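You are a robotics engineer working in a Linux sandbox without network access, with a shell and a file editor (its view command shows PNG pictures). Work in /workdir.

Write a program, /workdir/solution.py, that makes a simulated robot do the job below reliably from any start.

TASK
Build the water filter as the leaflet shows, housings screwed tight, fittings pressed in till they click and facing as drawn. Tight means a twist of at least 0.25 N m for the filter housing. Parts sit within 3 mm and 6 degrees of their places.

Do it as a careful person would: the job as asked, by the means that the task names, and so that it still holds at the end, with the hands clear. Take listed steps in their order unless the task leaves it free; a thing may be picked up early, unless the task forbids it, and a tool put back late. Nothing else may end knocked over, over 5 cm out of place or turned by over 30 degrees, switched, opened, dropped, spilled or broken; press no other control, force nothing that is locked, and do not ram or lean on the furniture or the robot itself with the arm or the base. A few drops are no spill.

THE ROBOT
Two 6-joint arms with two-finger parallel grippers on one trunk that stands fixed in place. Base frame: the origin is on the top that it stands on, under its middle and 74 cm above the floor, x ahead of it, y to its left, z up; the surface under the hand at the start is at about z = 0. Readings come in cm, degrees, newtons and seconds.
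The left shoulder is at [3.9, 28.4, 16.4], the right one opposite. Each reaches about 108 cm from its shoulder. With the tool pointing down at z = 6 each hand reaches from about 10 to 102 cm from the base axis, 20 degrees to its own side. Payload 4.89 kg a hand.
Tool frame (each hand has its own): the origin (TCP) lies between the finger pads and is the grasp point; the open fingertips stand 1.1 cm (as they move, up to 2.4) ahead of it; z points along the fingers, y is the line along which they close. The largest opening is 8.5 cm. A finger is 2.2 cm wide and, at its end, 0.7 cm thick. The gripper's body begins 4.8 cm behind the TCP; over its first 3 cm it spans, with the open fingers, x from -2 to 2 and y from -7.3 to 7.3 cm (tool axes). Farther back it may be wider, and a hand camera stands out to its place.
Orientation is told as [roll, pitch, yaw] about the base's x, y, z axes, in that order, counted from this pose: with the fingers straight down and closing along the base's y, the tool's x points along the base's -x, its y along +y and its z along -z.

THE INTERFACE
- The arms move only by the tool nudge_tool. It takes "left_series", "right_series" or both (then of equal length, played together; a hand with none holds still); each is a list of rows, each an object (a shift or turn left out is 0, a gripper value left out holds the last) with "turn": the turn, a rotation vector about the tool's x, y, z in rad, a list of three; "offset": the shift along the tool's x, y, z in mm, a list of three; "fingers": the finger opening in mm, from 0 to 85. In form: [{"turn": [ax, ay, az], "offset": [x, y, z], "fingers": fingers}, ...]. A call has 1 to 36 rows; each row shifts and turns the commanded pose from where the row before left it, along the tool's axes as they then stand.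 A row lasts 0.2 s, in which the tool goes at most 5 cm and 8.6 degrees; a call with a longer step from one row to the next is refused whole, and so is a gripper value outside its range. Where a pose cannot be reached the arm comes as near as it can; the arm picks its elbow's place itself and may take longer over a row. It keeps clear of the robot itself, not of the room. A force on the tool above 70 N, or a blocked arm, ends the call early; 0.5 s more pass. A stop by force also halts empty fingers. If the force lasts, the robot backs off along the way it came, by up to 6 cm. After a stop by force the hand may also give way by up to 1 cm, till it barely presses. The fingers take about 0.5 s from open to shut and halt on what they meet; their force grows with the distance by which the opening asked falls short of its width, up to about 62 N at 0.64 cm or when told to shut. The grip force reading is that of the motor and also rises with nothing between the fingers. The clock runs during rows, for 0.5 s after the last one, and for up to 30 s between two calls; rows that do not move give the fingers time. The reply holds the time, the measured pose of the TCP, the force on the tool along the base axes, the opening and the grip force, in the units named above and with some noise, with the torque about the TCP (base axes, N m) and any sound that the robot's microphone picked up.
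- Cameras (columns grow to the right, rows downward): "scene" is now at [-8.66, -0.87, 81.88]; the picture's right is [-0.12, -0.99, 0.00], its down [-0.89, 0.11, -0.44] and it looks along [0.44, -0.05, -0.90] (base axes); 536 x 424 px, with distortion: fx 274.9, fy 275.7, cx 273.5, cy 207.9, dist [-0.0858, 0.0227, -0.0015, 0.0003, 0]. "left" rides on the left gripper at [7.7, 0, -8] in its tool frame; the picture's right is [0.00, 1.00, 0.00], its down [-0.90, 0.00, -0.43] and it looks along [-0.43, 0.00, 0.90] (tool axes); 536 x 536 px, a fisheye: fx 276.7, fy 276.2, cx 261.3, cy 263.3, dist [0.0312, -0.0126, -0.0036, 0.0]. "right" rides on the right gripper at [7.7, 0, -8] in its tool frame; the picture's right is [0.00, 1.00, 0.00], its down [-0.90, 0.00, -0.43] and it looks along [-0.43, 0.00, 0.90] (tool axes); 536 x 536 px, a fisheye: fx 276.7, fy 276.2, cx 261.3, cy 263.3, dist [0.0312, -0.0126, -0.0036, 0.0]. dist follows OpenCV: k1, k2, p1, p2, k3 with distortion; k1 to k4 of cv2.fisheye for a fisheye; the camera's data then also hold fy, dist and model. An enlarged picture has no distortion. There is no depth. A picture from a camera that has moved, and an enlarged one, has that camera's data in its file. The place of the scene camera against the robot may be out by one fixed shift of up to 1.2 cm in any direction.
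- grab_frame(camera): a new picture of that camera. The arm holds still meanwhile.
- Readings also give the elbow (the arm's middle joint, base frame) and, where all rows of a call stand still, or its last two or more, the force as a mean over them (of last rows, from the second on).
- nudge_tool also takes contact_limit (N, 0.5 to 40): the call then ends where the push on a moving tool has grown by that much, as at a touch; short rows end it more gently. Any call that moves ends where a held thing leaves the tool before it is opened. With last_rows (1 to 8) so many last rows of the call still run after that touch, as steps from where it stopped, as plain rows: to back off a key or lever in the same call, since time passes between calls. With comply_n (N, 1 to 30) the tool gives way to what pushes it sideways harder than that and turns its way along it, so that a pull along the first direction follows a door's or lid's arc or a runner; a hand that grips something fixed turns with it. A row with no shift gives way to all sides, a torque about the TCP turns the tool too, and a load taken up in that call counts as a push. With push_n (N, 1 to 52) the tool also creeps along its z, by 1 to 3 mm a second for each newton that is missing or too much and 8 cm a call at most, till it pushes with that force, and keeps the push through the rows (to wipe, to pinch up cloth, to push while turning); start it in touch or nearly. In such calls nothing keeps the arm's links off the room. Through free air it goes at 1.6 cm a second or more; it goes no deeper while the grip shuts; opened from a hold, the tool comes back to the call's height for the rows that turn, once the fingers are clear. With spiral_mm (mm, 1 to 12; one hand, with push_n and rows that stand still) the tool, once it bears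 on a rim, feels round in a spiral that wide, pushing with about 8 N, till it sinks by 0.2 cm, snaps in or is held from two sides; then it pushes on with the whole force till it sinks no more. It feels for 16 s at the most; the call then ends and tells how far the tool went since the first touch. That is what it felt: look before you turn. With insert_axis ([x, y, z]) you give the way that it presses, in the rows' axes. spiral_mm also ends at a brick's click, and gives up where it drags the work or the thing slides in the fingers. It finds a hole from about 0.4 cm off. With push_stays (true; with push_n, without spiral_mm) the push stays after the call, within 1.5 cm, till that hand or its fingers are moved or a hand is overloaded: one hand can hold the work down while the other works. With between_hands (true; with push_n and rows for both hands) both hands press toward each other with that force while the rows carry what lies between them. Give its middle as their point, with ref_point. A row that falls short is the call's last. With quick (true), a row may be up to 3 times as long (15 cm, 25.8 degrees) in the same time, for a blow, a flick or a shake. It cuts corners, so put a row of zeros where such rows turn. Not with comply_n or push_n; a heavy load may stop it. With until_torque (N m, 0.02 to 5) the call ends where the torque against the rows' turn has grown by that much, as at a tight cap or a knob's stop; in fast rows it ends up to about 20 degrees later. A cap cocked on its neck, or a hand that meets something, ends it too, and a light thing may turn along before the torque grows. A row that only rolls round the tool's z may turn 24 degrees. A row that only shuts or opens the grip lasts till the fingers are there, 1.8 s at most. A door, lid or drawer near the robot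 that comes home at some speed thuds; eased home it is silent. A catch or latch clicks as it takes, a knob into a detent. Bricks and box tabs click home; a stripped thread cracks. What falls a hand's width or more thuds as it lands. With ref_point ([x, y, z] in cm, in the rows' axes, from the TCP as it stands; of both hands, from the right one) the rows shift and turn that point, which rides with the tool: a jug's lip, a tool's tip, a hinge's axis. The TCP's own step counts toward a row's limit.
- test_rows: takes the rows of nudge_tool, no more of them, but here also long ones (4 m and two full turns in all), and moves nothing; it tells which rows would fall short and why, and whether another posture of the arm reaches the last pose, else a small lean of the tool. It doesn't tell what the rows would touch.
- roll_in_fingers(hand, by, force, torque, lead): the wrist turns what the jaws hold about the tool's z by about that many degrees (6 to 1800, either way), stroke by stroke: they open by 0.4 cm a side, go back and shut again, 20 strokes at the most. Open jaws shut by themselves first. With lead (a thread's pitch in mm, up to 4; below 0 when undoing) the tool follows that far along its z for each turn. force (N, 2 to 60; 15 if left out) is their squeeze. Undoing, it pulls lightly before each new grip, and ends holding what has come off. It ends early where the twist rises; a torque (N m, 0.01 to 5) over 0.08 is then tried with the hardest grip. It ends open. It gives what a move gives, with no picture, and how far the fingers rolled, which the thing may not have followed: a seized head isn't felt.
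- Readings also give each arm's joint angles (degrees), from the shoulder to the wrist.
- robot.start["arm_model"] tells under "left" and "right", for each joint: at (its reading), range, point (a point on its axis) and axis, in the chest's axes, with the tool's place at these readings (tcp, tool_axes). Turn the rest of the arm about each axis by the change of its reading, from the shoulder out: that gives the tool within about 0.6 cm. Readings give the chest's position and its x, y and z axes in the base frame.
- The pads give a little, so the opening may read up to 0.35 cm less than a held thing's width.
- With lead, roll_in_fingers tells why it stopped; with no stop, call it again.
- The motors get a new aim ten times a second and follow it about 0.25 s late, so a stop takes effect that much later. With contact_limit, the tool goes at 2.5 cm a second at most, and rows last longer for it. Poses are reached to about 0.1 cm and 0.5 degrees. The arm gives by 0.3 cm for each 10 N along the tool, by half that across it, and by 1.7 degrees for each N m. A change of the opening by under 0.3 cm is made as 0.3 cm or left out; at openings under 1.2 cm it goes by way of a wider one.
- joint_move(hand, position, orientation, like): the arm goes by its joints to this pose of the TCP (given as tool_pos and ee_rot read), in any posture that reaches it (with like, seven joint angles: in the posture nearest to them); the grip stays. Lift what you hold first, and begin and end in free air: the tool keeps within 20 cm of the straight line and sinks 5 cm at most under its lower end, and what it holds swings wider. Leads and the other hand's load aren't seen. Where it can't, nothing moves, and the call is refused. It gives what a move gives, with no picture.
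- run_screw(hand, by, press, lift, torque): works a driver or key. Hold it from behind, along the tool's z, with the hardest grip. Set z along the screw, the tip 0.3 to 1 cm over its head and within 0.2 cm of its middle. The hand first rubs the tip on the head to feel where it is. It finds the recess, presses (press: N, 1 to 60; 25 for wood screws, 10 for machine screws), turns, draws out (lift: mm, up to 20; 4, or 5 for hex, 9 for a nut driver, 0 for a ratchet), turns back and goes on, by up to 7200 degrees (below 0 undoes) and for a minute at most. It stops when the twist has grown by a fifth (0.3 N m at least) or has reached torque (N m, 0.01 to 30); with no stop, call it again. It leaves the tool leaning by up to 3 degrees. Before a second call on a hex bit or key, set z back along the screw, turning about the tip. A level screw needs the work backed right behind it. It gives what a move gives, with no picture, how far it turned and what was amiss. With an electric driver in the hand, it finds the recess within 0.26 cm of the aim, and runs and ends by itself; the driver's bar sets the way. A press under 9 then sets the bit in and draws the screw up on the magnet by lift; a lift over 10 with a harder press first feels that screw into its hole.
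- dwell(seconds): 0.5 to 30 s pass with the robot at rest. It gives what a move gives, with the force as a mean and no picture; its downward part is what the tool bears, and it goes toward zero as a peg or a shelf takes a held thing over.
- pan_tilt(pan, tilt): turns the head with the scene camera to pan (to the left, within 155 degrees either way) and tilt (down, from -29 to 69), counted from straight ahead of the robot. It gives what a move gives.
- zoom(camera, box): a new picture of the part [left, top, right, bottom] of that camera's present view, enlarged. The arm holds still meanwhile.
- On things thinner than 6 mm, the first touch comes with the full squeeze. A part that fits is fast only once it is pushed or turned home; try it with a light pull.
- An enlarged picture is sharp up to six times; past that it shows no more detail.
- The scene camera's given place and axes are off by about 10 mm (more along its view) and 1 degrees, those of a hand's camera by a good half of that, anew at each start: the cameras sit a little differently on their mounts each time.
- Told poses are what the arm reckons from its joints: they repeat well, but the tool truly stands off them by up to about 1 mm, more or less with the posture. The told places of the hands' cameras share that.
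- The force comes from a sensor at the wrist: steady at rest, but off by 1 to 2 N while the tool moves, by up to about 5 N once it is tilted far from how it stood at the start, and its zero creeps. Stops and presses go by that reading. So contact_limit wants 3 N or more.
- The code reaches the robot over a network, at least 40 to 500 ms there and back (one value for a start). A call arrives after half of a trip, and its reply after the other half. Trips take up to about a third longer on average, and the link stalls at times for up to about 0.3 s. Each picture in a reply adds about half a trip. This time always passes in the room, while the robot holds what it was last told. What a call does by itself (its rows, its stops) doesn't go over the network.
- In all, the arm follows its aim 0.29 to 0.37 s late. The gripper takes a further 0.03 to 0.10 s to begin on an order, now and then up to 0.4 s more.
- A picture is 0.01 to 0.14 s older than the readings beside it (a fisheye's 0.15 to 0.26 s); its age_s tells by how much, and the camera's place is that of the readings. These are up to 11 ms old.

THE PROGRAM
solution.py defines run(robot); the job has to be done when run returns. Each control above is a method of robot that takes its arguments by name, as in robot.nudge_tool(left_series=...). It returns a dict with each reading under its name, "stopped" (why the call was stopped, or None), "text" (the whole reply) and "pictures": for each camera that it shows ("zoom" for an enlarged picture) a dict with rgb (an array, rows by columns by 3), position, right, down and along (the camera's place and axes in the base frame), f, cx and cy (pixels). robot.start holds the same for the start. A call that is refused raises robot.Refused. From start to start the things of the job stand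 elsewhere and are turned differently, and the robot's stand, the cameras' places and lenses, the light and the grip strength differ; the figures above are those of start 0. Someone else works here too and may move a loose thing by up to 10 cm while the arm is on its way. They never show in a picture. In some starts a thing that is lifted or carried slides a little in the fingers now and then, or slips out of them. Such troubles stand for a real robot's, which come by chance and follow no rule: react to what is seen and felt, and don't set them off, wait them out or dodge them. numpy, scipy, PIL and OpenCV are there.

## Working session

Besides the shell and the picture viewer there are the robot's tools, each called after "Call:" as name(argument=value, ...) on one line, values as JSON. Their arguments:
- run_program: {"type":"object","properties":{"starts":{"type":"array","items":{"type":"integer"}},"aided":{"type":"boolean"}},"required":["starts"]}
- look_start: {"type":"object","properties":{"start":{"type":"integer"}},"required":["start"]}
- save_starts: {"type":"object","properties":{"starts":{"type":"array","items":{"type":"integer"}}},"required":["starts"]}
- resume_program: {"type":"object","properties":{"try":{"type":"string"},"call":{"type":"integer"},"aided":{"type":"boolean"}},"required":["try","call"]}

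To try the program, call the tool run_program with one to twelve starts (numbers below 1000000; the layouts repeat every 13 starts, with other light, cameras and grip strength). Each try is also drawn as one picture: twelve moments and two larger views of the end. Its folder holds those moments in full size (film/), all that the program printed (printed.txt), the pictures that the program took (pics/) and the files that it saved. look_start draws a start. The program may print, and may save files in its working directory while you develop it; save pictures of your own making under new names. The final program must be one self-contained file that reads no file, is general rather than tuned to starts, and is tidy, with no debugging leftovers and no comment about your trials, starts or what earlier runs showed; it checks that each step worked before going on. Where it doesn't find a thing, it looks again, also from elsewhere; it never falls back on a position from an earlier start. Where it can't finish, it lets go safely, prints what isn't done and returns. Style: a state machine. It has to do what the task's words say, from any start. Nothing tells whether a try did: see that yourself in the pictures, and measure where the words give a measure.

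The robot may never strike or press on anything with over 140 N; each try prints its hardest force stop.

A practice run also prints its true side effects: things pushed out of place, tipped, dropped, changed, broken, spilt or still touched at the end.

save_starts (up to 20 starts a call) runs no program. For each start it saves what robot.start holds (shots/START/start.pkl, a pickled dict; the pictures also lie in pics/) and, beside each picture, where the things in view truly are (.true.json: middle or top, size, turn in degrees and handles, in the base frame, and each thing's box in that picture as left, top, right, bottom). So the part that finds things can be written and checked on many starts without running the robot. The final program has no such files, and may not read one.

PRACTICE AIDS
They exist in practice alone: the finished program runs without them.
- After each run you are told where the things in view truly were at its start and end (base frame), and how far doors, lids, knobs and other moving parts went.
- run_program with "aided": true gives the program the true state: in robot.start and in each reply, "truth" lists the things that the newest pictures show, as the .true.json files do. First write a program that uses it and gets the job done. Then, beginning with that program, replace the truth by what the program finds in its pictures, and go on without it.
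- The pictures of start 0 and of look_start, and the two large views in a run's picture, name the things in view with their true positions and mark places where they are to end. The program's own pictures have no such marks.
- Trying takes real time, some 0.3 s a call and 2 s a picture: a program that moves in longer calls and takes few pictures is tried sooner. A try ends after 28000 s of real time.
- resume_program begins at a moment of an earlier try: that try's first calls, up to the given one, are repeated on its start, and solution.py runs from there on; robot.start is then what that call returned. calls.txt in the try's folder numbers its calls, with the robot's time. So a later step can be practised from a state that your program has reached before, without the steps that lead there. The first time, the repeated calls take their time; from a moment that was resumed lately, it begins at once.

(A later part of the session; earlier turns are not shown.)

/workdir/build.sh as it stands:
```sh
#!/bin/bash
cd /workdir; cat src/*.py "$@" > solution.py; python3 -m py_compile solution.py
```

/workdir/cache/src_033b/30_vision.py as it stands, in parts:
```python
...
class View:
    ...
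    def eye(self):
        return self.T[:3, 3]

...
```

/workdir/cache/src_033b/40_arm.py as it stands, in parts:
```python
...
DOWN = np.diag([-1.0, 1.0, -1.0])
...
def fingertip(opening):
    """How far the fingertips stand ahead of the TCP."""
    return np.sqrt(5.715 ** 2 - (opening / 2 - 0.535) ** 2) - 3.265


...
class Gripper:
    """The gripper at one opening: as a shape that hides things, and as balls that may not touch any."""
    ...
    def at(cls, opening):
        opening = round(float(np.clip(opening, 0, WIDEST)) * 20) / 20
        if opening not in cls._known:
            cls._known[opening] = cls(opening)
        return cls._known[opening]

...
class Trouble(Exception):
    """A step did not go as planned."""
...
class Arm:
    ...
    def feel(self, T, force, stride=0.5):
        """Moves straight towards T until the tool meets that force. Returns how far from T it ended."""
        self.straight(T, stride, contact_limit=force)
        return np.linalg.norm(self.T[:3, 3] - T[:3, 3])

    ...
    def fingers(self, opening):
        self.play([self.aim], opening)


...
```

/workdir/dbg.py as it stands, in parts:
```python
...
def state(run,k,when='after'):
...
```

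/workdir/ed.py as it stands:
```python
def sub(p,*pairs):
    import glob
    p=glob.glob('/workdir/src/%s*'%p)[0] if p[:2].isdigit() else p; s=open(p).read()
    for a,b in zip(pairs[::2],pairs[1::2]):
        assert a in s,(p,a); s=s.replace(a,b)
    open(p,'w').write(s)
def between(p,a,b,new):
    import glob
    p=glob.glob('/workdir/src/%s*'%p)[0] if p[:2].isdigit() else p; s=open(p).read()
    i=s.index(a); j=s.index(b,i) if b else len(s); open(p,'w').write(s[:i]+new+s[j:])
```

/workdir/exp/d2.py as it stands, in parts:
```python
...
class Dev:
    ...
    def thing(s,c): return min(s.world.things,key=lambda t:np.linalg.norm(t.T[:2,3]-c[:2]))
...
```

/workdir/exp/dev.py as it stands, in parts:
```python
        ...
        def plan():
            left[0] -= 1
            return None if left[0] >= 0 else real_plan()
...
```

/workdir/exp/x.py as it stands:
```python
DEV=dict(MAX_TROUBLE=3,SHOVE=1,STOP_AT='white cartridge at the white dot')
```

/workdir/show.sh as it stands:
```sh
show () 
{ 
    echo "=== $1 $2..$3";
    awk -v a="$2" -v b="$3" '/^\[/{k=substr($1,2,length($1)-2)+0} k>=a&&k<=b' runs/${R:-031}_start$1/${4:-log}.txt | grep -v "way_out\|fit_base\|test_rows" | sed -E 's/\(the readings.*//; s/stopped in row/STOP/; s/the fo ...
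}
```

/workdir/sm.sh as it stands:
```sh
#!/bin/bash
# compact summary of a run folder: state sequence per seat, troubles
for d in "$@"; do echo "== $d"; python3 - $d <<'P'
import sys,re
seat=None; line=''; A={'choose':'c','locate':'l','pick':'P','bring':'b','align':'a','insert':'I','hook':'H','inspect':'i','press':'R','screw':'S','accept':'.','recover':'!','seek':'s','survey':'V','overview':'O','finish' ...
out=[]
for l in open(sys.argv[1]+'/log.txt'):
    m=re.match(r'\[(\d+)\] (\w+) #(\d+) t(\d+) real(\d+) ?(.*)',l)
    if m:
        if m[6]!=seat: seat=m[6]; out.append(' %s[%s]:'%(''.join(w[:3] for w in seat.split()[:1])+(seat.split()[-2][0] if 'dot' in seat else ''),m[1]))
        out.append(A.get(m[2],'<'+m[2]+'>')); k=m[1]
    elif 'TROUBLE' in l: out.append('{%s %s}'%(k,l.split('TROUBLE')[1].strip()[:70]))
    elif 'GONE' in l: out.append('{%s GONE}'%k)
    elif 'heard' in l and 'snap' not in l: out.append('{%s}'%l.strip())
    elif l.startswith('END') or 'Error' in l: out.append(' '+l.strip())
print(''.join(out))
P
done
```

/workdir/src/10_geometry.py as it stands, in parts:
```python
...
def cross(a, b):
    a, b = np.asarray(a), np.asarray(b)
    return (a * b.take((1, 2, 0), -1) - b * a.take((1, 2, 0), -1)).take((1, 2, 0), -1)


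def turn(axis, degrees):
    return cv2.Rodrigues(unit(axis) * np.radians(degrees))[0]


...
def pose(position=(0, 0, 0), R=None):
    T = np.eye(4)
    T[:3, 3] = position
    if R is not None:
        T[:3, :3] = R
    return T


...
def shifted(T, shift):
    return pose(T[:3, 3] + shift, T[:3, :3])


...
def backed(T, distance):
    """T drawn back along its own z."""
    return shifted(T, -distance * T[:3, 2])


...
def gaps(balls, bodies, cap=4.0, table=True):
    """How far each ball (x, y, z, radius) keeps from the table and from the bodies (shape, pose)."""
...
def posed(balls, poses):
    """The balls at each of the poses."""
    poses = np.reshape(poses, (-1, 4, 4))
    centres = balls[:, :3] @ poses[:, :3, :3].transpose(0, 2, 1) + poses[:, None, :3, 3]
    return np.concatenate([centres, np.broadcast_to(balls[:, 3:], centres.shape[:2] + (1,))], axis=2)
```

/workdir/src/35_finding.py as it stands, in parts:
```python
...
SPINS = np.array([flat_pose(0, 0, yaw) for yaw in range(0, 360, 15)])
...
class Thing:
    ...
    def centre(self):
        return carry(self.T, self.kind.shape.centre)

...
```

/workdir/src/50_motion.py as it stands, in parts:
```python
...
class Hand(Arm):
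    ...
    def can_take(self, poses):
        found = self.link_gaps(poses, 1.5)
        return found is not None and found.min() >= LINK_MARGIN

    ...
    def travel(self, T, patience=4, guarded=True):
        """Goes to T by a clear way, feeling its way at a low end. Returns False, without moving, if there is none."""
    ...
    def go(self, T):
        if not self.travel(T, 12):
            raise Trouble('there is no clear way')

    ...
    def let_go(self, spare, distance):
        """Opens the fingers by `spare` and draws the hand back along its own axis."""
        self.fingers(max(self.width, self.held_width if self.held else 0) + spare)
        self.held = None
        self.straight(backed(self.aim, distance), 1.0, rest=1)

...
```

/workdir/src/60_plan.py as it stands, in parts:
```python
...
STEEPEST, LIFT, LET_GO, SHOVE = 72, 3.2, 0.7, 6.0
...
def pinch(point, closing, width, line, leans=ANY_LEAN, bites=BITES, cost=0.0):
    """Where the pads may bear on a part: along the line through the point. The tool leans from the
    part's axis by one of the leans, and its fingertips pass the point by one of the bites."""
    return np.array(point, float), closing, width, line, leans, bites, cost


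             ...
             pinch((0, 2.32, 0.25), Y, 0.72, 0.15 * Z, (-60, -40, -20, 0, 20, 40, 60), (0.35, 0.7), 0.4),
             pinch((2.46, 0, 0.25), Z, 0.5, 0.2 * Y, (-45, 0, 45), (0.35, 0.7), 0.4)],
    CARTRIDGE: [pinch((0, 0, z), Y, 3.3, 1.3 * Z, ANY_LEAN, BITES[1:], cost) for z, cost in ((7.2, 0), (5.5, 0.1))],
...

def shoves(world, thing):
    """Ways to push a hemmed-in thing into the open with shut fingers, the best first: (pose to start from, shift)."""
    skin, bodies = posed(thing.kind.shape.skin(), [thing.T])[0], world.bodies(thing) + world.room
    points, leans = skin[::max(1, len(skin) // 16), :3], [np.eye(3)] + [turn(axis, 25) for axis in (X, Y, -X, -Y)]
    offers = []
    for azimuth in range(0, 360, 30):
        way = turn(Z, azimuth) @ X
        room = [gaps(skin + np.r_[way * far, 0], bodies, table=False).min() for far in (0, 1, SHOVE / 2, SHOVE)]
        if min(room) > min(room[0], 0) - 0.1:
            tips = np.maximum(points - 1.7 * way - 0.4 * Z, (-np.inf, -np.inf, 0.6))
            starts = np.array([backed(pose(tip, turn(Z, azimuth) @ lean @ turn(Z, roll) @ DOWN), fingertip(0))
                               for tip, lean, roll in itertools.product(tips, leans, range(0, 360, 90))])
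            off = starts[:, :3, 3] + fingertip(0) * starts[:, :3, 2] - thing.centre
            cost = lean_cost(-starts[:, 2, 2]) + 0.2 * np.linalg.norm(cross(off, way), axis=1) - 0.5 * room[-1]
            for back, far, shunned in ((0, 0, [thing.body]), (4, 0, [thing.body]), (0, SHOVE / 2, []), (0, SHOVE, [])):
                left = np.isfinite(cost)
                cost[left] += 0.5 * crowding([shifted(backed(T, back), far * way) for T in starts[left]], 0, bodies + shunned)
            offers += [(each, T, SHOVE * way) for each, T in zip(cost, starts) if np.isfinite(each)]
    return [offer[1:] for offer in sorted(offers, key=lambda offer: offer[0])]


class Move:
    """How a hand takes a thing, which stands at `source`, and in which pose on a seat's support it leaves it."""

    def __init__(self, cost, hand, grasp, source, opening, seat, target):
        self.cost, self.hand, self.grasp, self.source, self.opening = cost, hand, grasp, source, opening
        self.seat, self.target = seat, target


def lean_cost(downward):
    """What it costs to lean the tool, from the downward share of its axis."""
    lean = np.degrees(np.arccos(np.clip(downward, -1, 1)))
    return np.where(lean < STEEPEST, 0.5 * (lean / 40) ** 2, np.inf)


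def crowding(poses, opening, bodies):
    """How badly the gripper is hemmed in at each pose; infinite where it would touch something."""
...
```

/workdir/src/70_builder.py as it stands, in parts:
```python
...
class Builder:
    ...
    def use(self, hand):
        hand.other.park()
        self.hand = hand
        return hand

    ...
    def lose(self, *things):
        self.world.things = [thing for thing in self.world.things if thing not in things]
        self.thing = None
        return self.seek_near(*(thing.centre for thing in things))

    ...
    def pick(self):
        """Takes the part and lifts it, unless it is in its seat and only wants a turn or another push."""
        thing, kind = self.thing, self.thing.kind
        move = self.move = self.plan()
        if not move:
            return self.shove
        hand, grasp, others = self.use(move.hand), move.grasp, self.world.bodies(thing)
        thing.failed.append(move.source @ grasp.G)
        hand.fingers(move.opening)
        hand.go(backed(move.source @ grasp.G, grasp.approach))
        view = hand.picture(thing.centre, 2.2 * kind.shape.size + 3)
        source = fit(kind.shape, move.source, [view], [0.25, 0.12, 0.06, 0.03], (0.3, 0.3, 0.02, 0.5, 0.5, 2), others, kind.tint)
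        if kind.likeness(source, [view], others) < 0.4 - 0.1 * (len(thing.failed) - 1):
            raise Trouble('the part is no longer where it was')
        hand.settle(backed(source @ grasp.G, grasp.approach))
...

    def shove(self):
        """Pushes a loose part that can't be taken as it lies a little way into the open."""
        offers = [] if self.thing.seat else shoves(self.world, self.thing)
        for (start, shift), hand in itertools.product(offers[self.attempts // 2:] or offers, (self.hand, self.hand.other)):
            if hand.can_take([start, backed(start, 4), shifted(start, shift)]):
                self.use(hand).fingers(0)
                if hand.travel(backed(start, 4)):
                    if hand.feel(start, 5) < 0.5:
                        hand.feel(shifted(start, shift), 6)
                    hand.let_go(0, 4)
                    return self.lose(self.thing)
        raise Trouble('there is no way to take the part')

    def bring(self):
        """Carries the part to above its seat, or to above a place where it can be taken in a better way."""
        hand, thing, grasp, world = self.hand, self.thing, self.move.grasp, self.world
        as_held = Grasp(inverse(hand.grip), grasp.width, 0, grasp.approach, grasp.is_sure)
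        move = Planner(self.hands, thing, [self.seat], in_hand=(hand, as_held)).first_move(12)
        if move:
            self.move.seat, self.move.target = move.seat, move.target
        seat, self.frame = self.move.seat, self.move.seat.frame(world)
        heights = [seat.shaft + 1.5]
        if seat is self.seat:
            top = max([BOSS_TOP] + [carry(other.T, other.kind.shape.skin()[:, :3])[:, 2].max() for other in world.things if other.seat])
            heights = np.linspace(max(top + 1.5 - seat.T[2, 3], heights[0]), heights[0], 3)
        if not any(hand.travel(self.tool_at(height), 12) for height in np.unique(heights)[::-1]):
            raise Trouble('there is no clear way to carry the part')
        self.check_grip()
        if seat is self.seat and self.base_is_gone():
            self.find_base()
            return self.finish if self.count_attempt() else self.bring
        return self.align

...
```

```bash
cd /workdir; export R=034; source show.sh; show 87 0 30 detail 230 | grep -v zoom | head -90
```

```text
=== 87 0..30
[0] pick #236 t0 real1 gasket at the green dot
[1] shove #236 t0 real1 gasket at the green dot
   #237 nudge l n1  f0.0 -> [12.59, -3.06, 15.96] [-32.0, -0.1, -141.8] w0.00 g45 F[1.0, 3.3, 0.1] M[-0.42, 0.1, 0.25]  
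   #239 nudge l n1  f -> [12.45, -1.73, 14.67] [-24.7, -1.2, -143.7] w0.00 g45 F[0.3, 1.9, -0.5] M[-0.23, 0.03, 0.13]  
   #240 nudge l n5 {'contact_limit': 12} f -> [11.76, 2.55, 10.07] [0.2, 0.0, -150.1] w0.00 g45 F[-0.4, 0.1, -0.7] M[-0.04, -0.05, 0.0]  
   #241 nudge l n9 {'contact_limit': 5} f -> [11.76, 2.53, 6.03] [0.1, 0.0, -150.1] w0.00 g44 F[-0.2, 0.7, -0.3] M[-0.12, -0.07, 0.01]  
   #242 nudge l n12 {'contact_limit': 6} f -> [11.14, 3.76, 6.25] [0.9, 0.2, -150.1] w0.00 g0 F[-0.7, 0.3, -0.9] M[-0.05, -0.11, 0.01] STOP 6 (left hand): the force on the tool passed its limit at 70 N 
   #243 nudge l n1  f0.0 -> [11.13, 3.76, 6.23] [0.7, 0.2, -150.0] w0.00 g0 F[-0.6, 0.3, -0.6] M[-0.05, -0.1, 0.0]  
   #244 nudge l n5  f -> [11.05, 3.77, 10.28] [0.7, 0.2, -150.0] w0.00 g0 F[-0.3, -0.2, -1.1] M[0.0, -0.04, 0.03]  
[2] seek #244 t404 real12 gasket at the green dot
   #246 nudge l n12  f -> [9.5, -0.49, 36.51] [0.1, 11.8, -90.0] w0.00 g0 F[0.5, 1.1, -0.5] M[-0.14, 0.05, 0.01]  
   #249 nudge l n8  f -> [28.53, -0.58, 30.75] [-34.4, 7.8, -100.0] w0.00 g0 F[-0.2, 2.8, -0.1] M[-0.36, -0.07, 0.24]  
   #252 nudge l n11  f -> [23.08, 17.9, 31.69] [-32.0, -0.1, -51.9] w0.00 g0 F[-1.3, 0.1, -0.7] M[-0.09, -0.19, 0.09]  
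      detect ['gasket'] any=(False,)
          gasket 0.93 [ 1.16 12.22  0.  ] t0.0 y-0 | true [1.1, 12.2, 0.3] t0 y-146.0 err [ 0.06  0.02 -0.05] 
      detect [] any=(True,) 
[3] seek #253 t414 real24 gasket at the green dot
[4] choose #253 t414 real24 gasket at the green dot
[5] locate #253 t414 real24 gasket at the green dot
   #255 nudge l n23  f -> [9.86, 8.16, 13.81] [-14.1, 24.3, -50.5] w0.00 g0 F[0.3, 2.4, -0.4] M[-0.3, 0.04, 0.18]  
   #258 nudge l n7  f -> [9.13, 1.53, 10.06] [12.7, 44.0, -38.1] w0.00 g0 F[1.9, 4.3, -0.3] M[-0.41, 0.2, 0.43]  
      detect ['gasket'] any=(False,)
          gasket 0.87 [ 1.15 12.2   0.  ] t0.0 y0 | true [1.1, 12.2, 0.3] t0 y-146.0 err [ 0.05  0.   -0.05] 
[6] pick #259 t426 real35 gasket at the green dot
      first_move gasket n4 None 
      first_move gasket n70 5.73 left w0.82 gcost1.09 lean12 open1.5 -> table lean24 (4.6s)
   #260 nudge l n1  f15.2 -> [9.13, 1.53, 10.06] [12.6, 44.0, -38.1] w1.47 g0 F[1.8, 4.0, -0.1] M[-0.4, 0.18, 0.4]  
   #262 nudge l n36  f -> [10.36, 8.35, 10.6] [-13.5, 3.9, -119.5] w1.47 g0 F[0.5, 1.6, -0.9] M[-0.19, 0.1, 0.08]  
   #263 nudge l n3  f -> [6.4, 8.13, 11.94] [-19.4, 2.0, -111.6] w1.47 g0 F[-0.1, 1.9, -1.0] M[-0.25, 0.01, 0.11]  
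   #264 nudge l n4 {'contact_limit': 12} f -> [4.14, 10.54, 5.65] [-12.3, 0.0, -119.6] w1.47 g0 F[0.2, 1.1, -0.5] M[-0.15, 0.02, 0.05]  
      fit in pick moved [0.   0.01 0.  ] [-0.  0. -0.] agree 0.87 vis 0.84 0.87 | true [1.1, 12.2, 0.3] t0 y-146.0 err [ 0.06  0.02 -0.05]
   #266 nudge l n6 {'contact_limit': 6} f -> [3.6, 10.85, 2.74] [-12.3, 0.0, -119.6] w1.47 g0 F[-0.3, 1.2, -0.6] M[-0.19, -0.04, 0.06]  
   #267 nudge l n1  f0.0 -> [3.6, 10.85, 2.85] [-12.3, 0.0, -119.6] w0.00 g45 F[0.1, 2.0, 2.8] M[-0.17, -0.05, 0.03]  
  !!! TROUBLE the fingers did not shut on the part as planned
[7] recover #267 t452 real61 gasket at the green dot
   #268 nudge l n3  f -> [3.6, 10.85, 2.85] [-12.3, 0.0, -119.6] w0.00 g45 F[0.2, 2.1, 3.0] M[-0.18, -0.04, 0.03]  
   #269 nudge l n1  f7.0 -> [3.6, 10.83, 2.73] [-12.3, 0.0, -119.6] w0.80 g0 F[-0.1, 1.4, -0.7] M[-0.23, -0.04, 0.07]  
   #270 nudge l n6  f -> [4.33, 10.44, 6.63] [-12.3, 0.0, -119.6] w0.80 g0 F[-0.3, 1.1, -0.7] M[-0.16, -0.04, 0.02]  
[8] choose #270 t456 real65 gasket at the green dot
[9] locate #270 t456 real65 gasket at the green dot
   #272 nudge l n14  f -> [9.78, 8.08, 13.81] [-14.1, 23.6, -50.6] w0.80 g0 F[-0.2, 2.3, -1.0] M[-0.32, 0.02, 0.15]  
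   #275 nudge l n6  f -> [9.19, 1.47, 10.03] [12.4, 44.4, -38.1] w0.80 g0 F[2.1, 4.0, -0.1] M[-0.41, 0.21, 0.47]  
      detect ['gasket'] any=(False,)
          gasket 0.86 [ 0.91 12.21  0.  ] t0.0 y0 | true [0.9, 12.2, 0.3] t0 y-144.0 err [ 0.01  0.01 -0.05] 
[10] pick #276 t463 real72 gasket at the green dot
      first_move gasket n4 None 
      first_move gasket n70 7.23 left w0.82 gcost1.09 lean12 open1.5 -> table lean24 (5.1s)
   #277 nudge l n1  f15.2 -> [9.19, 1.48, 10.03] [12.4, 44.4, -38.1] w1.47 g0 F[2.0, 3.9, -0.3] M[-0.38, 0.23, 0.46]  
   #279 nudge l n34  f -> [9.07, 8.75, 9.68] [-22.2, -3.7, -132.3] w1.47 g0 F[0.4, 2.5, -0.3] M[-0.34, 0.05, 0.16]  
   #280 nudge l n7 {'contact_limit': 12} f -> [3.9, 10.54, 5.76] [-11.9, 0.1, -119.5] w1.47 g0 F[-0.5, 1.2, -0.6] M[-0.18, -0.06, 0.05]  
      fit in pick moved [-0.    0.02  0.  ] [-0.   0.1 -0. ] agree 0.86 vis 0.84 0.86 | true [0.9, 12.2, 0.3] t0 y-144.0 err [ 0.01  0.03 -0.05]
   #282 nudge l n2  f -> [3.89, 10.53, 5.64] [-11.9, 0.1, -119.5] w1.47 g0 F[-0.3, 1.0, -1.1] M[-0.16, -0.02, 0.05]  
   #283 nudge l n7 {'contact_limit': 6} f -> [3.35, 10.91, 2.71] [-11.9, 0.1, -119.5] w1.47 g0 F[0.1, 1.6, -0.1] M[-0.22, -0.01, 0.08]  
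   #284 nudge l n2  f -> [3.34, 10.73, 2.7] [-11.9, 0.1, -119.5] w1.47 g0 F[-0.3, 1.3, -0.6] M[-0.18, -0.04, 0.06]  
   #285 nudge l n2  f -> [3.35, 10.82, 2.79] [-11.9, 0.1, -119.5] w1.47 g0 F[-0.1, 1.8, -0.5] M[-0.27, -0.01, 0.06]  
   #286 nudge l n1  f0.0 -> [3.37, 10.81, 2.84] [-11.9, 0.1, -119.5] w0.00 g45 F[0.4, 1.3, 0.8] M[-0.2, -0.06, 0.05]  
  !!! TROUBLE the fingers did not shut on the part as planned
[11] recover #286 t492 real99 gasket at the green dot
   #287 nudge l n3  f -> [3.37, 10.81, 2.84] [-11.9, 0.1, -119.5] w0.00 g45 F[0.5, 1.1, 0.6] M[-0.2, -0.06, 0.05]  
   #288 nudge l n1  f7.0 -> [3.36, 10.83, 2.82] [-11.9, 0.1, -119.5] w0.80 g0 F[-0.5, 1.2, -0.7] M[-0.2, -0.07, 0.05]  
   #289 nudge l n5  f -> [4.08, 10.43, 6.73] [-11.9, 0.1, -119.5] w0.80 g0 F[-0.7, 1.4, -1.0] M[-0.23, -0.07, 0.04]  
[12] choose #289 t497 real102 gasket at the green dot
[13] locate #289 t497 real102 gasket at the green dot
   #291 nudge l n14  f -> [9.54, 8.06, 13.72] [-14.2, 23.9, -50.8] w0.80 g0 F[-0.6, 2.6, -0.5] M[-0.33, -0.06, 0.19]  
   #294 nudge l n6  f -> [8.88, 1.56, 10.11] [12.4, 44.3, -38.0] w0.80 g0 F[2.0, 4.1, -0.7] M[-0.36, 0.22, 0.44]  
      detect ['gasket'] any=(False,)
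          gasket 0.87 [ 0.66 12.36  0.  ] t0.0 y-0 | true [0.6, 12.3, 0.3] t0 y-144.0 err [ 0.06  0.06 -0.05] 
[14] pick #295 t503 real109 gasket at the green dot
      first_move gasket n4 None 
      first_move gasket n70 8.73 left w0.82 gcost1.09 lean12 open1.5 -> table lean24 (4.6s)
   #296 nudge l n1  f15.2 -> [8.89, 1.56, 10.11] [12.3, 44.3, -38.1] w1.47 g0 F[1.9, 3.9, -0.5] M[-0.35, 0.21, 0.43]  
   #298 nudge l n36  f -> [10.79, 8.11, 9.39] [-14.7, -2.9, -119.8] w1.47 g0 F[-0.3, 1.2, -0.8] M[-0.18, -0.04, 0.05]  
   #299 nudge l n4 {'contact_limit': 12} f -> [3.7, 10.59, 5.69] [-12.2, -0.2, -119.8] w1.47 g0 F[0.0, 0.7, -0.5] M[-0.11, -0.05, 0.05]  
      fit in pick moved [0.03 0.   0.  ] [-0.   0.1 -0. ] agree 0.87 vis 0.84 0.87 | true [0.6, 12.3, 0.3] t0 y-144.0 err [ 0.1   0.06 -0.05]
   #301 nudge l n7 {'contact_limit': 6} f -> [3.13, 10.87, 2.73] [-12.2, -0.2, -119.8] w1.47 g0 F[-0.2, 1.1, -0.9] M[-0.18, -0.01, 0.03]  
   #302 nudge l n2  f -> [3.1, 10.96, 2.71] [-12.2, -0.2, -119.8] w1.47 g0 F[-0.1, 0.8, -0.9] M[-0.15, 0.01, 0.03]  
   #303 nudge l n1  f0.0 -> [3.13, 10.92, 2.79] [-12.2, -0.1, -119.8] w0.00 g46 F[0.2, 1.5, 2.0] M[-0.21, 0.01, 0.06]  
  !!! TROUBLE the fingers did not shut on the part as planned
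[15] recover #303 t530 real131 gasket at the green dot
   #304 nudge l n3  f -> [3.13, 10.92, 2.79] [-12.2, -0.1, -119.8] w0.00 g46 F[0.1, 1.4, 2.3] M[-0.18, 0.0, 0.05]  
   #305 nudge l n1  f7.0 -> [3.14, 10.96, 2.73] [-12.2, -0.1, -119.8] w0.63 g0 F[-0.2, 1.6, 0.0] M[-0.14, -0.04, 0.04]  
   #306 nudge l n6  f -> [3.83, 10.57, 6.66] [-12.2, -0.2, -119.8] w0.59 g0 F[-0.3, 1.3, -1.2] M[-0.19, -0.02, 0.03]  
[16] choose #306 t534 real135 gasket at the green dot
[17] locate #306 t534 real135 gasket at the green dot
   #308 nudge l n14  f -> [9.29, 8.16, 13.75] [-14.1, 24.1, -50.9] w0.59 g0 F[0.0, 2.1, -1.0] M[-0.28, 0.02, 0.17]  
   #311 nudge l n11  f -> [10.59, 5.56, 11.67] [33.6, 24.7, 14.3] w0.59 g0 F[1.0, 3.5, -0.3] M[-0.39, 0.11, 0.34]  
      detect ['gasket'] any=(False,)
          gasket 0.88 [ 0.48 12.51  0.  ] t0.0 y-0 | true [0.5, 12.5, 0.3] t0 y-145.0 err [-0.02  0.01 -0.05] 
[18] pick #312 t542 real142 gasket at the green dot
```

```bash
cd /workdir; python3 - <<'E'
from ed import *
between('60',"def shoves","class Move",'''def shoves(world, thing):
    """Ways to push a hemmed-in thing into the open with shut fingers, the best first: (pose to start from, shift)."""
    skin, bodies = posed(thing.kind.shape.skin(), [thing.T])[0], world.bodies(thing) + world.room
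    leans = [np.eye(3)] + [turn(axis, degrees) for axis in (X, Y) for degrees in (-30, -15, 15, 30)]
    offers = []
    for heading in SPINS[::2, :3, :3]:
        way, starts, cost = heading[:, 0], [], []
        room = [gaps(skin + np.r_[way * far, 0], bodies, table=False).min() for far in (0, 1, SHOVE / 2, SHOVE)]
        for point, lean, roll in itertools.product(skin[::1 + len(skin) // 17, :3], leans, SPINS[::6, :3, :3]):
            R = heading @ lean @ roll @ DOWN
            lowest = (Gripper.at(0).balls[Gripper.at(0).on_pad, :3] @ R[2]).min()
            place = (point - 1.7 * way - fingertip(0) * R[:, 2]) * (1, 1, 0) + Z * (max(point[2] - 0.6, 0.15) - lowest)
            if min(room) > min(room[0], 0) - 0.1 and point[2] > 0.4:
                starts.append(pose(place, R))
                cost.append(lean_cost(-R[2, 2]) + 0.2 * np.linalg.norm(cross(point - thing.centre, way)) - 0.5 * room[-1])
        starts, cost = np.array(starts), np.array(cost)
        for back, far, shunned in ((0, 0, [thing.body]), (4, 0, [thing.body]), (0, SHOVE / 2, []), (0, SHOVE, [])):
            left = np.isfinite(cost)
            cost[left] += 0.5 * crowding([shifted(backed(T, back), far * way) for T in starts[left]], 0, bodies + shunned)
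        offers += [(each, T, SHOVE * way) for each, T in zip(cost, starts) if np.isfinite(each)]
    return [offer[1:] for offer in sorted(offers, key=lambda offer: offer[0])]


''')
sub('70',"""        move = self.move = self.plan()
        if not move:
            return self.shove
""","""        move = self.move = self.plan()
        if not move or (len(thing.failed) == 3 and not thing.seat):
            return self.shove
""","hand.feel(shifted(start, shift), 6)","hand.feel(shifted(start, shift), 5, 0.2)",
"""        offers = [] if self.thing.seat else shoves(self.world, self.thing)
""","""        offers = [] if self.thing.seat else shoves(self.world, self.thing)
        self.thing.failed += self.thing.failed[-1:]
""")
E
cat > t53.py <<'E'
from dbg import *
for run,k in (('033_start83',155),('033_start87',39),('033_start86',168),('034_start87',5)):
    b,V=state(run,k); t0=time.time(); S=shoves(b.world,b.thing); print(run,len(S),'%.1fs'%(time.time()-t0),b.thing.centre.round(1))
    S=[(T,s) for T,s in S if any(h.can_take([T,backed(T,4),shifted(T,s)]) for h in b.hands)]
    for T,s in S[:4]: print('   tip',(T[:3,3]+fingertip(0)*T[:3,2]).round(1),'z',T[:3,2].round(1),'y',T[:3,1].round(1),s.round(1),[h.can_take([T,shifted(T,s)]) for h in b.hands])
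E
python3 t53.py;  echo "/workdir/runs/034_start87 5" > resume.txt;  ./build.sh exp/dev.py exp/x.py; sed -n 256,261p runs/034_start87/calls.txt | cut -c1-100
```

```text
033_start83 37 0.4s [53.3  5.2  1.4]
   tip [53.6  0.8  2.1] z [-0.1  0.2 -1. ] y [-0.5  0.8  0.3] [-3.   5.2  0. ] [np.True_, np.True_]
   tip [53.6  0.8  2.1] z [ 0.2  0.1 -1. ] y [-0.8 -0.5 -0.3] [-3.   5.2  0. ] [np.True_, np.True_]
   tip [53.6  0.8  2.1] z [ 0.2  0.1 -1. ] y [0.8 0.5 0.3] [-3.   5.2  0. ] [np.True_, np.True_]
   tip [53.6  0.8  1.9] z [ 0.  0. -1.] y [-0.9 -0.5  0. ] [-3.   5.2  0. ] [np.True_, np.True_]
033_start87 31 0.4s [9.5 5.2 2. ]
   tip [10.1  1.1  2. ] z [-0.2  0.4 -0.9] y [ 0.4 -0.8 -0.5] [-3.   5.2  0. ] [np.True_, np.True_]
   tip [10.3  1.3  2.8] z [-0.2  0.4 -0.9] y [ 0.4 -0.8 -0.5] [-3.   5.2  0. ] [np.True_, np.True_]
   tip [10.3  1.3  2.6] z [-0.1  0.2 -1. ] y [ 0.5 -0.8 -0.3] [-3.   5.2  0. ] [np.True_, np.True_]
   tip [11.7  2.5  3.3] z [ 0.  0. -1.] y [ 0.5 -0.9  0. ] [-3.   5.2  0. ] [np.True_, np.True_]
033_start86 26 0.6s [ 31.  -17.3   1.9]
   tip [ 28.9 -15.6   2.4] z [ 0.2 -0.4 -0.9] y [-0.4  0.8 -0.5] [ 3.  -5.2  0. ] [np.True_, np.True_]
   tip [ 28.9 -15.6   2.4] z [ 0.2 -0.4 -0.9] y [ 0.4 -0.8  0.5] [ 3.  -5.2  0. ] [np.True_, False]
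   tip [ 28.3 -17.9   2.6] z [ 0.2 -0.4 -0.9] y [-0.9 -0.5 -0. ] [5.2 3.  0. ] [False, np.True_]
   tip [ 28.3 -17.9   2.6] z [ 0.2 -0.4 -0.9] y [0.9 0.5 0. ] [5.2 3.  0. ] [np.False_, np.True_]
034_start87 639 0.5s [ 1.2 12.2  0.3]
   tip [ 5.  10.   0.3] z [-0.2  0.1 -1. ] y [ 0.8 -0.5 -0.3] [-5.2  3.   0. ] [np.True_, False]
   tip [ 5.  10.   0.7] z [-0.4  0.2 -0.9] y [ 0.5  0.9 -0. ] [-5.2  3.   0. ] [np.True_, np.True_]
   tip [ 1.6 13.1  0.7] z [-0.4  0.2 -0.9] y [ 0.5  0.9 -0. ] [3.  5.2 0. ] [np.True_, np.False_]
   tip [ 1.6 13.1  0.7] z [-0.4  0.2 -0.9] y [-0.5 -0.9  0. ] [3.  5.2 0. ] [np.True_, np.False_]
256 422.9 s zoom
257 423.3 s test_rows
258 425.5 s nudge_tool
259 425.7 s zoom
260 433.3 s nudge_tool
261 434.8 s test_rows
```

```bash
cd /workdir; python3 - <<'E'
from ed import *
between('60',"def shoves","class Move",'''def best_shove(hands, thing):
    """A way to push a hemmed-in thing into the open with shut fingers: (hand, pose to start from, shift), or None."""
    world, pads = hands[0].world, Gripper.at(0).balls[Gripper.at(0).on_pad, :3]
    skin, bodies, offers = posed(thing.kind.shape.skin(), [thing.T])[0], world.bodies(thing) + world.room, []
    points = skin[skin[:, 2] > 0.4, :3]
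    leans = [np.eye(3)] + [turn(axis, degrees) for axis in (X, Y) for degrees in (-30, -15, 15, 30)]
    for heading in SPINS[::2, :3, :3]:
        way, starts, cost = heading[:, 0], [], []
        room = [gaps(skin + np.r_[way * far, 0], bodies, table=False).min() for far in (0, 1, SHOVE / 2, SHOVE)]
        if min(room) < min(room[0], 0) - 0.1:
            continue
        for point, lean, roll in itertools.product(points[::1 + len(points) // 17], leans, SPINS[::6, :3, :3]):
            R = heading @ lean @ roll @ DOWN
            height = max(point[2] - 0.6, 0.15) - (pads @ R[2]).min()
            starts.append(pose(np.r_[(point - 1.7 * way - fingertip(0) * R[:, 2])[:2], height], R))
            cost.append(lean_cost(-R[2, 2]) + 0.2 * np.linalg.norm(cross(point - thing.centre, way)))
        starts, remote = np.array(starts), abs(thing.centre[0] + SHOVE * way[0] - 36)
        cost = np.array(cost) + 0.2 * remote - 0.5 * room[-1] + hands[0].dice.uniform(0, 0.4, len(cost))
        for back, far, shunned in ((0, 0, [thing.body]), (4, 0, [thing.body]), (0, SHOVE / 2, []), (0, SHOVE, [])):
            left = np.isfinite(cost)
            cost[left] += 0.5 * crowding([shifted(backed(T, back), far * way) for T in starts[left]], 0, bodies + shunned)
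        offers += [(each, T, SHOVE * way) for each, T in zip(cost, starts) if np.isfinite(each)]
    return next(((hand, T, shift) for _, T, shift in sorted(offers, key=lambda offer: offer[0]) for hand in hands
                 if hand.can_take([T, backed(T, 4), shifted(T, shift)])), None)


''')
sub('70',"""        if not move or (len(thing.failed) == 3 and not thing.seat):
            return self.shove
""","""        if not move or (len(thing.failed) > 2 and not thing.seat):
            return self.shove
""")
between('70',"    def shove(self)","    def bring(self)",'''    def shove(self):
        """Pushes a loose part that can't be taken as it lies a little way into the open."""
        offer = not self.thing.seat and best_shove((self.hand, self.hand.other), self.thing)
        self.thing.failed = self.thing.failed[1:]
        if not offer:
            raise Trouble('there is no way to take the part')
        hand, start, shift = offer
        self.use(hand).fingers(0)
        hand.go(backed(start, 4))
        if hand.feel(start, 5) < 0.5:
            hand.feel(shifted(start, shift), 5, 0.2)
        hand.let_go(0, 4)
        return self.lose(self.thing)

''')
E
cat > t53.py <<'E'
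from dbg import *
for run,k in (('033_start83',155),('033_start87',39),('033_start86',168),('034_start87',5)):
    b,V=state(run,k); t0=time.time(); h,T,s=best_shove(b.hands,b.thing); print(run,'%.1fs'%(time.time()-t0),b.thing.centre.round(1))
    print('   tip',(T[:3,3]+fingertip(0)*T[:3,2]).round(1),'z',T[:3,2].round(1),'y',T[:3,1].round(1),s.round(1),h.side)
E
python3 t53.py;  ./build.sh exp/dev.py exp/x.py
```

```text
033_start83 0.2s [53.3  5.2  1.4]
   tip [53.4  1.8  3.2] z [ 0.2  0.1 -1. ] y [ 0.5 -0.9 -0. ] [-3.   5.2  0. ] left
033_start87 0.2s [9.5 5.2 2. ]
   tip [10.3  1.3  2.8] z [-0.2  0.4 -0.9] y [ 0.4 -0.8 -0.5] [-3.   5.2  0. ] left
033_start86 0.5s [ 31.  -17.3   1.9]
   tip [ 28.3 -17.9   2.6] z [ 0.2 -0.4 -0.9] y [0.9 0.5 0. ] [5.2 3.  0. ] right
034_start87 0.6s [ 1.2 12.2  0.3]
   tip [-3.2 12.2  0.7] z [ 0.5  0.  -0.9] y [0. 1. 0.] [6. 0. 0.] left
```

Call:
resume_program(try="034_start87", call=259, aided=true)

```text
start 87: the program ran to its end; ended at 548 s after 55 calls; force stops 1, the hardest at 70 N; side effects: filter gasket is still touched; picture: runs/035_start87/film.png
truly, at the start (base frame, cm): water filter base middle [26.2, -2.7, 2.5], turned -38.0 degrees; red gasket middle [29.2, 36.3, 2.1], turned -90.0 degrees; white filter cartridge middle [47.8, 27.6, 5.3], turned -91.0 degrees; blue cartridge plug middle [39.3, 30.7, 2.2], turned 174.0 degrees; red gasket middle [29.2, 28.5, 2.1], turned -90.0 degrees; black filter cartridge middle [43.1, 19.5, 5.3], turned -101.0 degrees; blue cartridge plug middle [36.8, 25.7, 2.2], turned -21.0 degrees; red gasket middle [29.2, 20.7, 2.1], turned -90.0 degrees; green filter cartridge middle [44.0, 40.2, 5.3], turned -168.0 degrees; blue cartridge plug middle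 [50.2, 34.5, 1.2], turned -28.0 degrees; spout collar middle [29.2, -43.0, 2.3], turned -90.0 degrees; filter housing middle [43.7, -25.1, 3.7], turned -14.0 degrees; filter housing middle [47.8, -33.4, 3.7], turned -173.0 degrees; filter housing middle [47.6, -44.2, 3.7], turned 29.0 degrees; inlet elbow middle [33.8, -23.0, 1.4], turned 111.0 degrees; pressure gauge middle [41.0, -44.5, 1.9], turned 8.0 degrees
truly, at the end (base frame, cm): water filter base middle [26.2, -2.7, 2.5], turned -39.0 degrees; red gasket middle [26.3, -2.7, 3.5], turned -84.0 degrees; white filter cartridge middle [47.8, 27.6, 5.3], turned -91.0 degrees; blue cartridge plug middle [39.3, 30.7, 2.2], turned 174.0 degrees; red gasket middle [19.6, 2.5, 3.5], turned -84.0 degrees; black filter cartridge middle [43.1, 19.5, 5.3], turned -101.0 degrees; blue cartridge plug middle [36.8, 25.7, 2.2], turned -21.0 degrees; red gasket middle [0.4, 12.5, 0.3], turned -145.0 degrees; green filter cartridge middle [44.0, 40.2, 5.3], turned -168.0 degrees; blue cartridge plug middle [50.2, 34.5, 1.2], turned -28.0 degrees; spout collar middle [29.2, -43.0, 2.3], turned -90.0 degrees; filter housing middle [43.7, -25.1, 3.7], turned -14.0 degrees; filter housing middle [47.8, -33.4, 3.7], turned -173.0 degrees; filter housing middle [47.6, -44.2, 3.7], turned 29.0 degrees; inlet elbow middle [33.8, -23.0, 1.4], turned 111.0 degrees; pressure gauge middle [41.0, -44.5, 1.9], turned 8.0 degrees
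END todo 15 troubles 4 real 118
```

```bash
cd /workdir; export R=035; source show.sh; show 87 0 30 detail 200 | grep -v zoom | head -40; ./sm.sh runs/035*
```

```text
=== 87 0..30
[0] pick #260 t0 real1 gasket at the green dot
[1] shove #260 t0 real1 gasket at the green dot
   #261 nudge l n1  f0.0 -> [9.11, 1.52, 10.05] [12.7, 44.0, -38.1] w0.00 g0 F[2.0, 4.5, -0.1] M[-0.44, 0.19, 0.44]  
  !!! TROUBLE there is no clear way
[2] recover #261 t429 real8 gasket at the green dot
   #262 nudge l n3  f -> [9.11, 1.52, 10.05] [12.6, 44.0, -38.1] w0.00 g0 F[2.0, 4.3, -0.3] M[-0.41, 0.21, 0.44]  
   #263 nudge l n1  f7.0 -> [9.11, 1.52, 10.05] [12.6, 44.0, -38.1] w0.80 g0 F[1.9, 4.2, -0.4] M[-0.4, 0.2, 0.42]  
   #264 nudge l n6  f -> [10.74, -0.78, 12.82] [12.7, 44.0, -38.1] w0.80 g0 F[2.0, 4.3, -0.3] M[-0.43, 0.22, 0.46]  
[3] choose #264 t439 real15 gasket at the green dot
[4] locate #264 t439 real15 gasket at the green dot
   #266 nudge l n6  f -> [9.74, 8.04, 13.86] [-14.4, 23.8, -50.8] w0.80 g0 F[-0.1, 2.5, -0.5] M[-0.32, -0.03, 0.19]  
   #269 nudge l n6  f -> [9.21, 1.5, 9.98] [12.6, 44.4, -37.4] w0.80 g0 F[2.2, 3.9, -0.3] M[-0.39, 0.25, 0.45]  
      detect ['gasket'] any=(False,)
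          gasket 0.85 [ 1.15 12.2   0.  ] t0.0 y0 | true [1.1, 12.2, 0.3] t0 y-146.0 err [ 0.05 -0.   -0.05] 
[5] pick #270 t444 real21 gasket at the green dot
      first_move gasket n4 None 
      first_move gasket n70 5.73 left w0.82 gcost1.09 lean12 open1.5 -> table lean24 (4.4s)
   #271 nudge l n1  f15.2 -> [9.21, 1.5, 9.98] [12.5, 44.3, -37.8] w1.47 g0 F[2.1, 3.9, -0.4] M[-0.37, 0.24, 0.44]  
   #273 nudge l n35  f -> [9.14, 14.81, 8.55] [-29.0, 11.7, -124.9] w1.47 g0 F[0.9, 3.0, -0.5] M[-0.34, 0.12, 0.2]  
   #274 nudge l n5 {'contact_limit': 12} f -> [4.18, 10.49, 5.74] [-12.4, 0.0, -119.8] w1.47 g0 F[0.1, 1.6, -0.1] M[-0.24, 0.0, 0.08]  
      fit in pick moved [0.01 0.01 0.  ] [-0.  0. -0.] agree 0.87 vis 0.84 0.87 | true [1.1, 12.2, 0.3] t0 y-146.0 err [ 0.06  0.01 -0.05]
   #276 nudge l n7 {'contact_limit': 6} f -> [3.63, 10.84, 2.76] [-12.4, 0.0, -119.8] w1.47 g0 F[-0.1, 1.6, -0.3] M[-0.22, -0.02, 0.05]  
   #277 nudge l n1  f0.0 -> [3.59, 10.8, 2.84] [-12.4, 0.0, -119.8] w0.00 g45 F[0.7, 1.8, 0.3] M[-0.2, 0.05, 0.05]  
  !!! TROUBLE the fingers did not shut on the part as planned
[6] recover #277 t469 real45 gasket at the green dot
   #278 nudge l n3  f -> [3.59, 10.8, 2.84] [-12.4, 0.0, -119.8] w0.00 g44 F[0.4, 1.8, 0.2] M[-0.19, 0.06, 0.06]  
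   #279 nudge l n1  f7.0 -> [3.59, 10.79, 2.79] [-12.4, 0.0, -119.8] w0.80 g0 F[-0.3, 1.5, -1.1] M[-0.2, -0.01, 0.05]  
   #280 nudge l n6  f -> [4.3, 10.41, 6.7] [-12.4, 0.0, -119.8] w0.80 g0 F[-0.4, 0.9, -1.2] M[-0.12, -0.07, 0.02]  
[7] choose #280 t475 real49 gasket at the green dot
[8] locate #280 t475 real49 gasket at the green dot
   #282 nudge l n14  f -> [9.75, 8.01, 13.76] [-14.0, 23.8, -50.7] w0.80 g0 F[-0.4, 2.5, -1.1] M[-0.35, -0.02, 0.17]  
   #285 nudge l n6  f -> [9.18, 1.45, 10.06] [12.6, 44.3, -38.0] w0.80 g0 F[1.7, 4.1, -0.3] M[-0.41, 0.2, 0.41]  
      detect ['gasket'] any=(False,)
          gasket 0.86 [ 0.92 12.26  0.  ] t0.0 y0 | true [0.9, 12.3, 0.3] t0 y-145.0 err [ 0.02 -0.04 -0.05] 
[9] pick #286 t481 real56 gasket at the green dot
      first_move gasket n4 None 
      first_move gasket n70 7.23 left w0.82 gcost1.09 lean12 open1.5 -> table lean24 (4.4s)
   #287 nudge l n1  f15.2 -> [9.19, 1.46, 10.07] [12.5, 44.3, -38.0] w1.47 g0 F[1.8, 4.0, -0.4] M[-0.39, 0.21, 0.43]  
   #289 nudge l n35  f -> [9.93, 10.09, 7.65] [-20.9, 11.2, -105.8] w1.47 g0 F[0.4, 2.5, -0.6] M[-0.35, 0.04, 0.15]  
== runs/035_start87
 gasg[0]:P<shove>{1 there is no clear way}!clP{5 the fingers did not shut on the part as planned}!clP{9 the fingers did not shut on the part as planned}!clP{13 the fingers did not shut on the part as planned} END todo 15 troubles 4 t547 real118
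```

```bash
cd /workdir; python3 - <<'E'
from ed import *
sub('60',"def best_shove(hands, thing):","def shoves(hands, thing):",
"A way to push a hemmed-in thing into the open with shut fingers: (hand, pose to start from, shift), or None.","Ways to push a hemmed-in thing into the open with shut fingers, the best first: (hand, pose to start from, shift).",
"""    return next(((hand, T, shift) for _, T, shift in sorted(offers, key=lambda offer: offer[0]) for hand in hands
                 if hand.can_take([T, backed(T, 4), shifted(T, shift)])), None)
""","""    return ((hand, T, shift) for _, T, shift in sorted(offers, key=lambda offer: offer[0]) for hand in hands
            if hand.can_take([T, backed(T, 4), shifted(T, shift)]))
""",
"             pinch((2.46, 0, 0.25), Z","             pinch((0, 2.32, 0.33), Y, 0.72, 0.08 * Z, (-15, 15), [0.1], 0.4),\n             pinch((2.46, 0, 0.25), Z")
between('70',"    def shove(self)","    def bring(self)",'''    def shove(self):
        """Pushes a loose part that can't be taken as it lies a little way into the open."""
        self.thing.failed = self.thing.failed[1:]
        for hand, start, shift in itertools.islice(shoves(self.hands, self.thing), 0 if self.thing.seat else 10):
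            self.use(hand).fingers(0)
            if hand.travel(backed(start, 4)):
                if hand.feel(start, 5) < 0.5:
                    hand.feel(shifted(start, shift), 5, 0.2)
                hand.let_go(0, 4)
                return self.lose(self.thing)
        raise Trouble('there is no way to take the part')

''')
E
./build.sh exp/dev.py exp/x.py
```

```text
(no output)
```

Call:
resume_program(try="034_start87", call=259, aided=true)

```text
start 87: the program ran to its end; ended at 704 s after 121 calls; force stops 0; side effects: filter gasket is still touched; picture: runs/036_start87/film.png
truly, at the start (base frame, cm): water filter base middle [26.2, -2.7, 2.5], turned -38.0 degrees; red gasket middle [29.2, 36.3, 2.1], turned -90.0 degrees; white filter cartridge middle [47.8, 27.6, 5.3], turned -91.0 degrees; blue cartridge plug middle [39.3, 30.7, 2.2], turned 174.0 degrees; red gasket middle [29.2, 28.5, 2.1], turned -90.0 degrees; black filter cartridge middle [43.1, 19.5, 5.3], turned -101.0 degrees; blue cartridge plug middle [36.8, 25.7, 2.2], turned -21.0 degrees; red gasket middle [29.2, 20.7, 2.1], turned -90.0 degrees; green filter cartridge middle [44.0, 40.2, 5.3], turned -168.0 degrees; blue cartridge plug middle [50.2, 34.5, 1.2], turned -28.0 degrees; spout collar middle [29.2, -43.0, 2.3], turned -90.0 degrees; filter housing middle [43.7, -25.1, 3.7], turned -14.0 degrees; filter housing middle [47.8, -33.4, 3.7], turned -173.0 degrees; filter housing middle [47.6, -44.2, 3.7], turned 29.0 degrees; inlet elbow middle [33.8, -23.0, 1.4], turned 111.0 degrees; pressure gauge middle [41.0, -44.5, 1.9], turned 8.0 degrees
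truly, at the end (base frame, cm): water filter base middle [26.2, -2.7, 2.5], turned -39.0 degrees; red gasket middle [26.3, -2.7, 3.5], turned -84.0 degrees; white filter cartridge middle [47.8, 27.6, 5.3], turned -91.0 degrees; blue cartridge plug middle [39.3, 30.7, 2.2], turned 174.0 degrees; red gasket middle [19.6, 2.5, 3.5], turned -84.0 degrees; black filter cartridge middle [43.1, 19.5, 5.3], turned -101.0 degrees; blue cartridge plug middle [36.8, 25.7, 2.2], turned -21.0 degrees; red gasket middle [2.3, 13.4, 0.3], turned -146.0 degrees; green filter cartridge middle [44.0, 40.2, 5.3], turned -168.0 degrees; blue cartridge plug middle [50.2, 34.5, 1.2], turned -28.0 degrees; spout collar middle [29.2, -43.0, 2.3], turned -90.0 degrees; filter housing middle [43.7, -25.1, 3.7], turned -14.0 degrees; filter housing middle [47.8, -33.4, 3.7], turned -173.0 degrees; filter housing middle [47.6, -44.2, 3.7], turned 29.0 degrees; inlet elbow middle [33.8, -23.0, 1.4], turned 111.0 degrees; pressure gauge middle [41.0, -44.5, 1.9], turned 8.0 degrees
END todo 15 troubles 4 real 256
```

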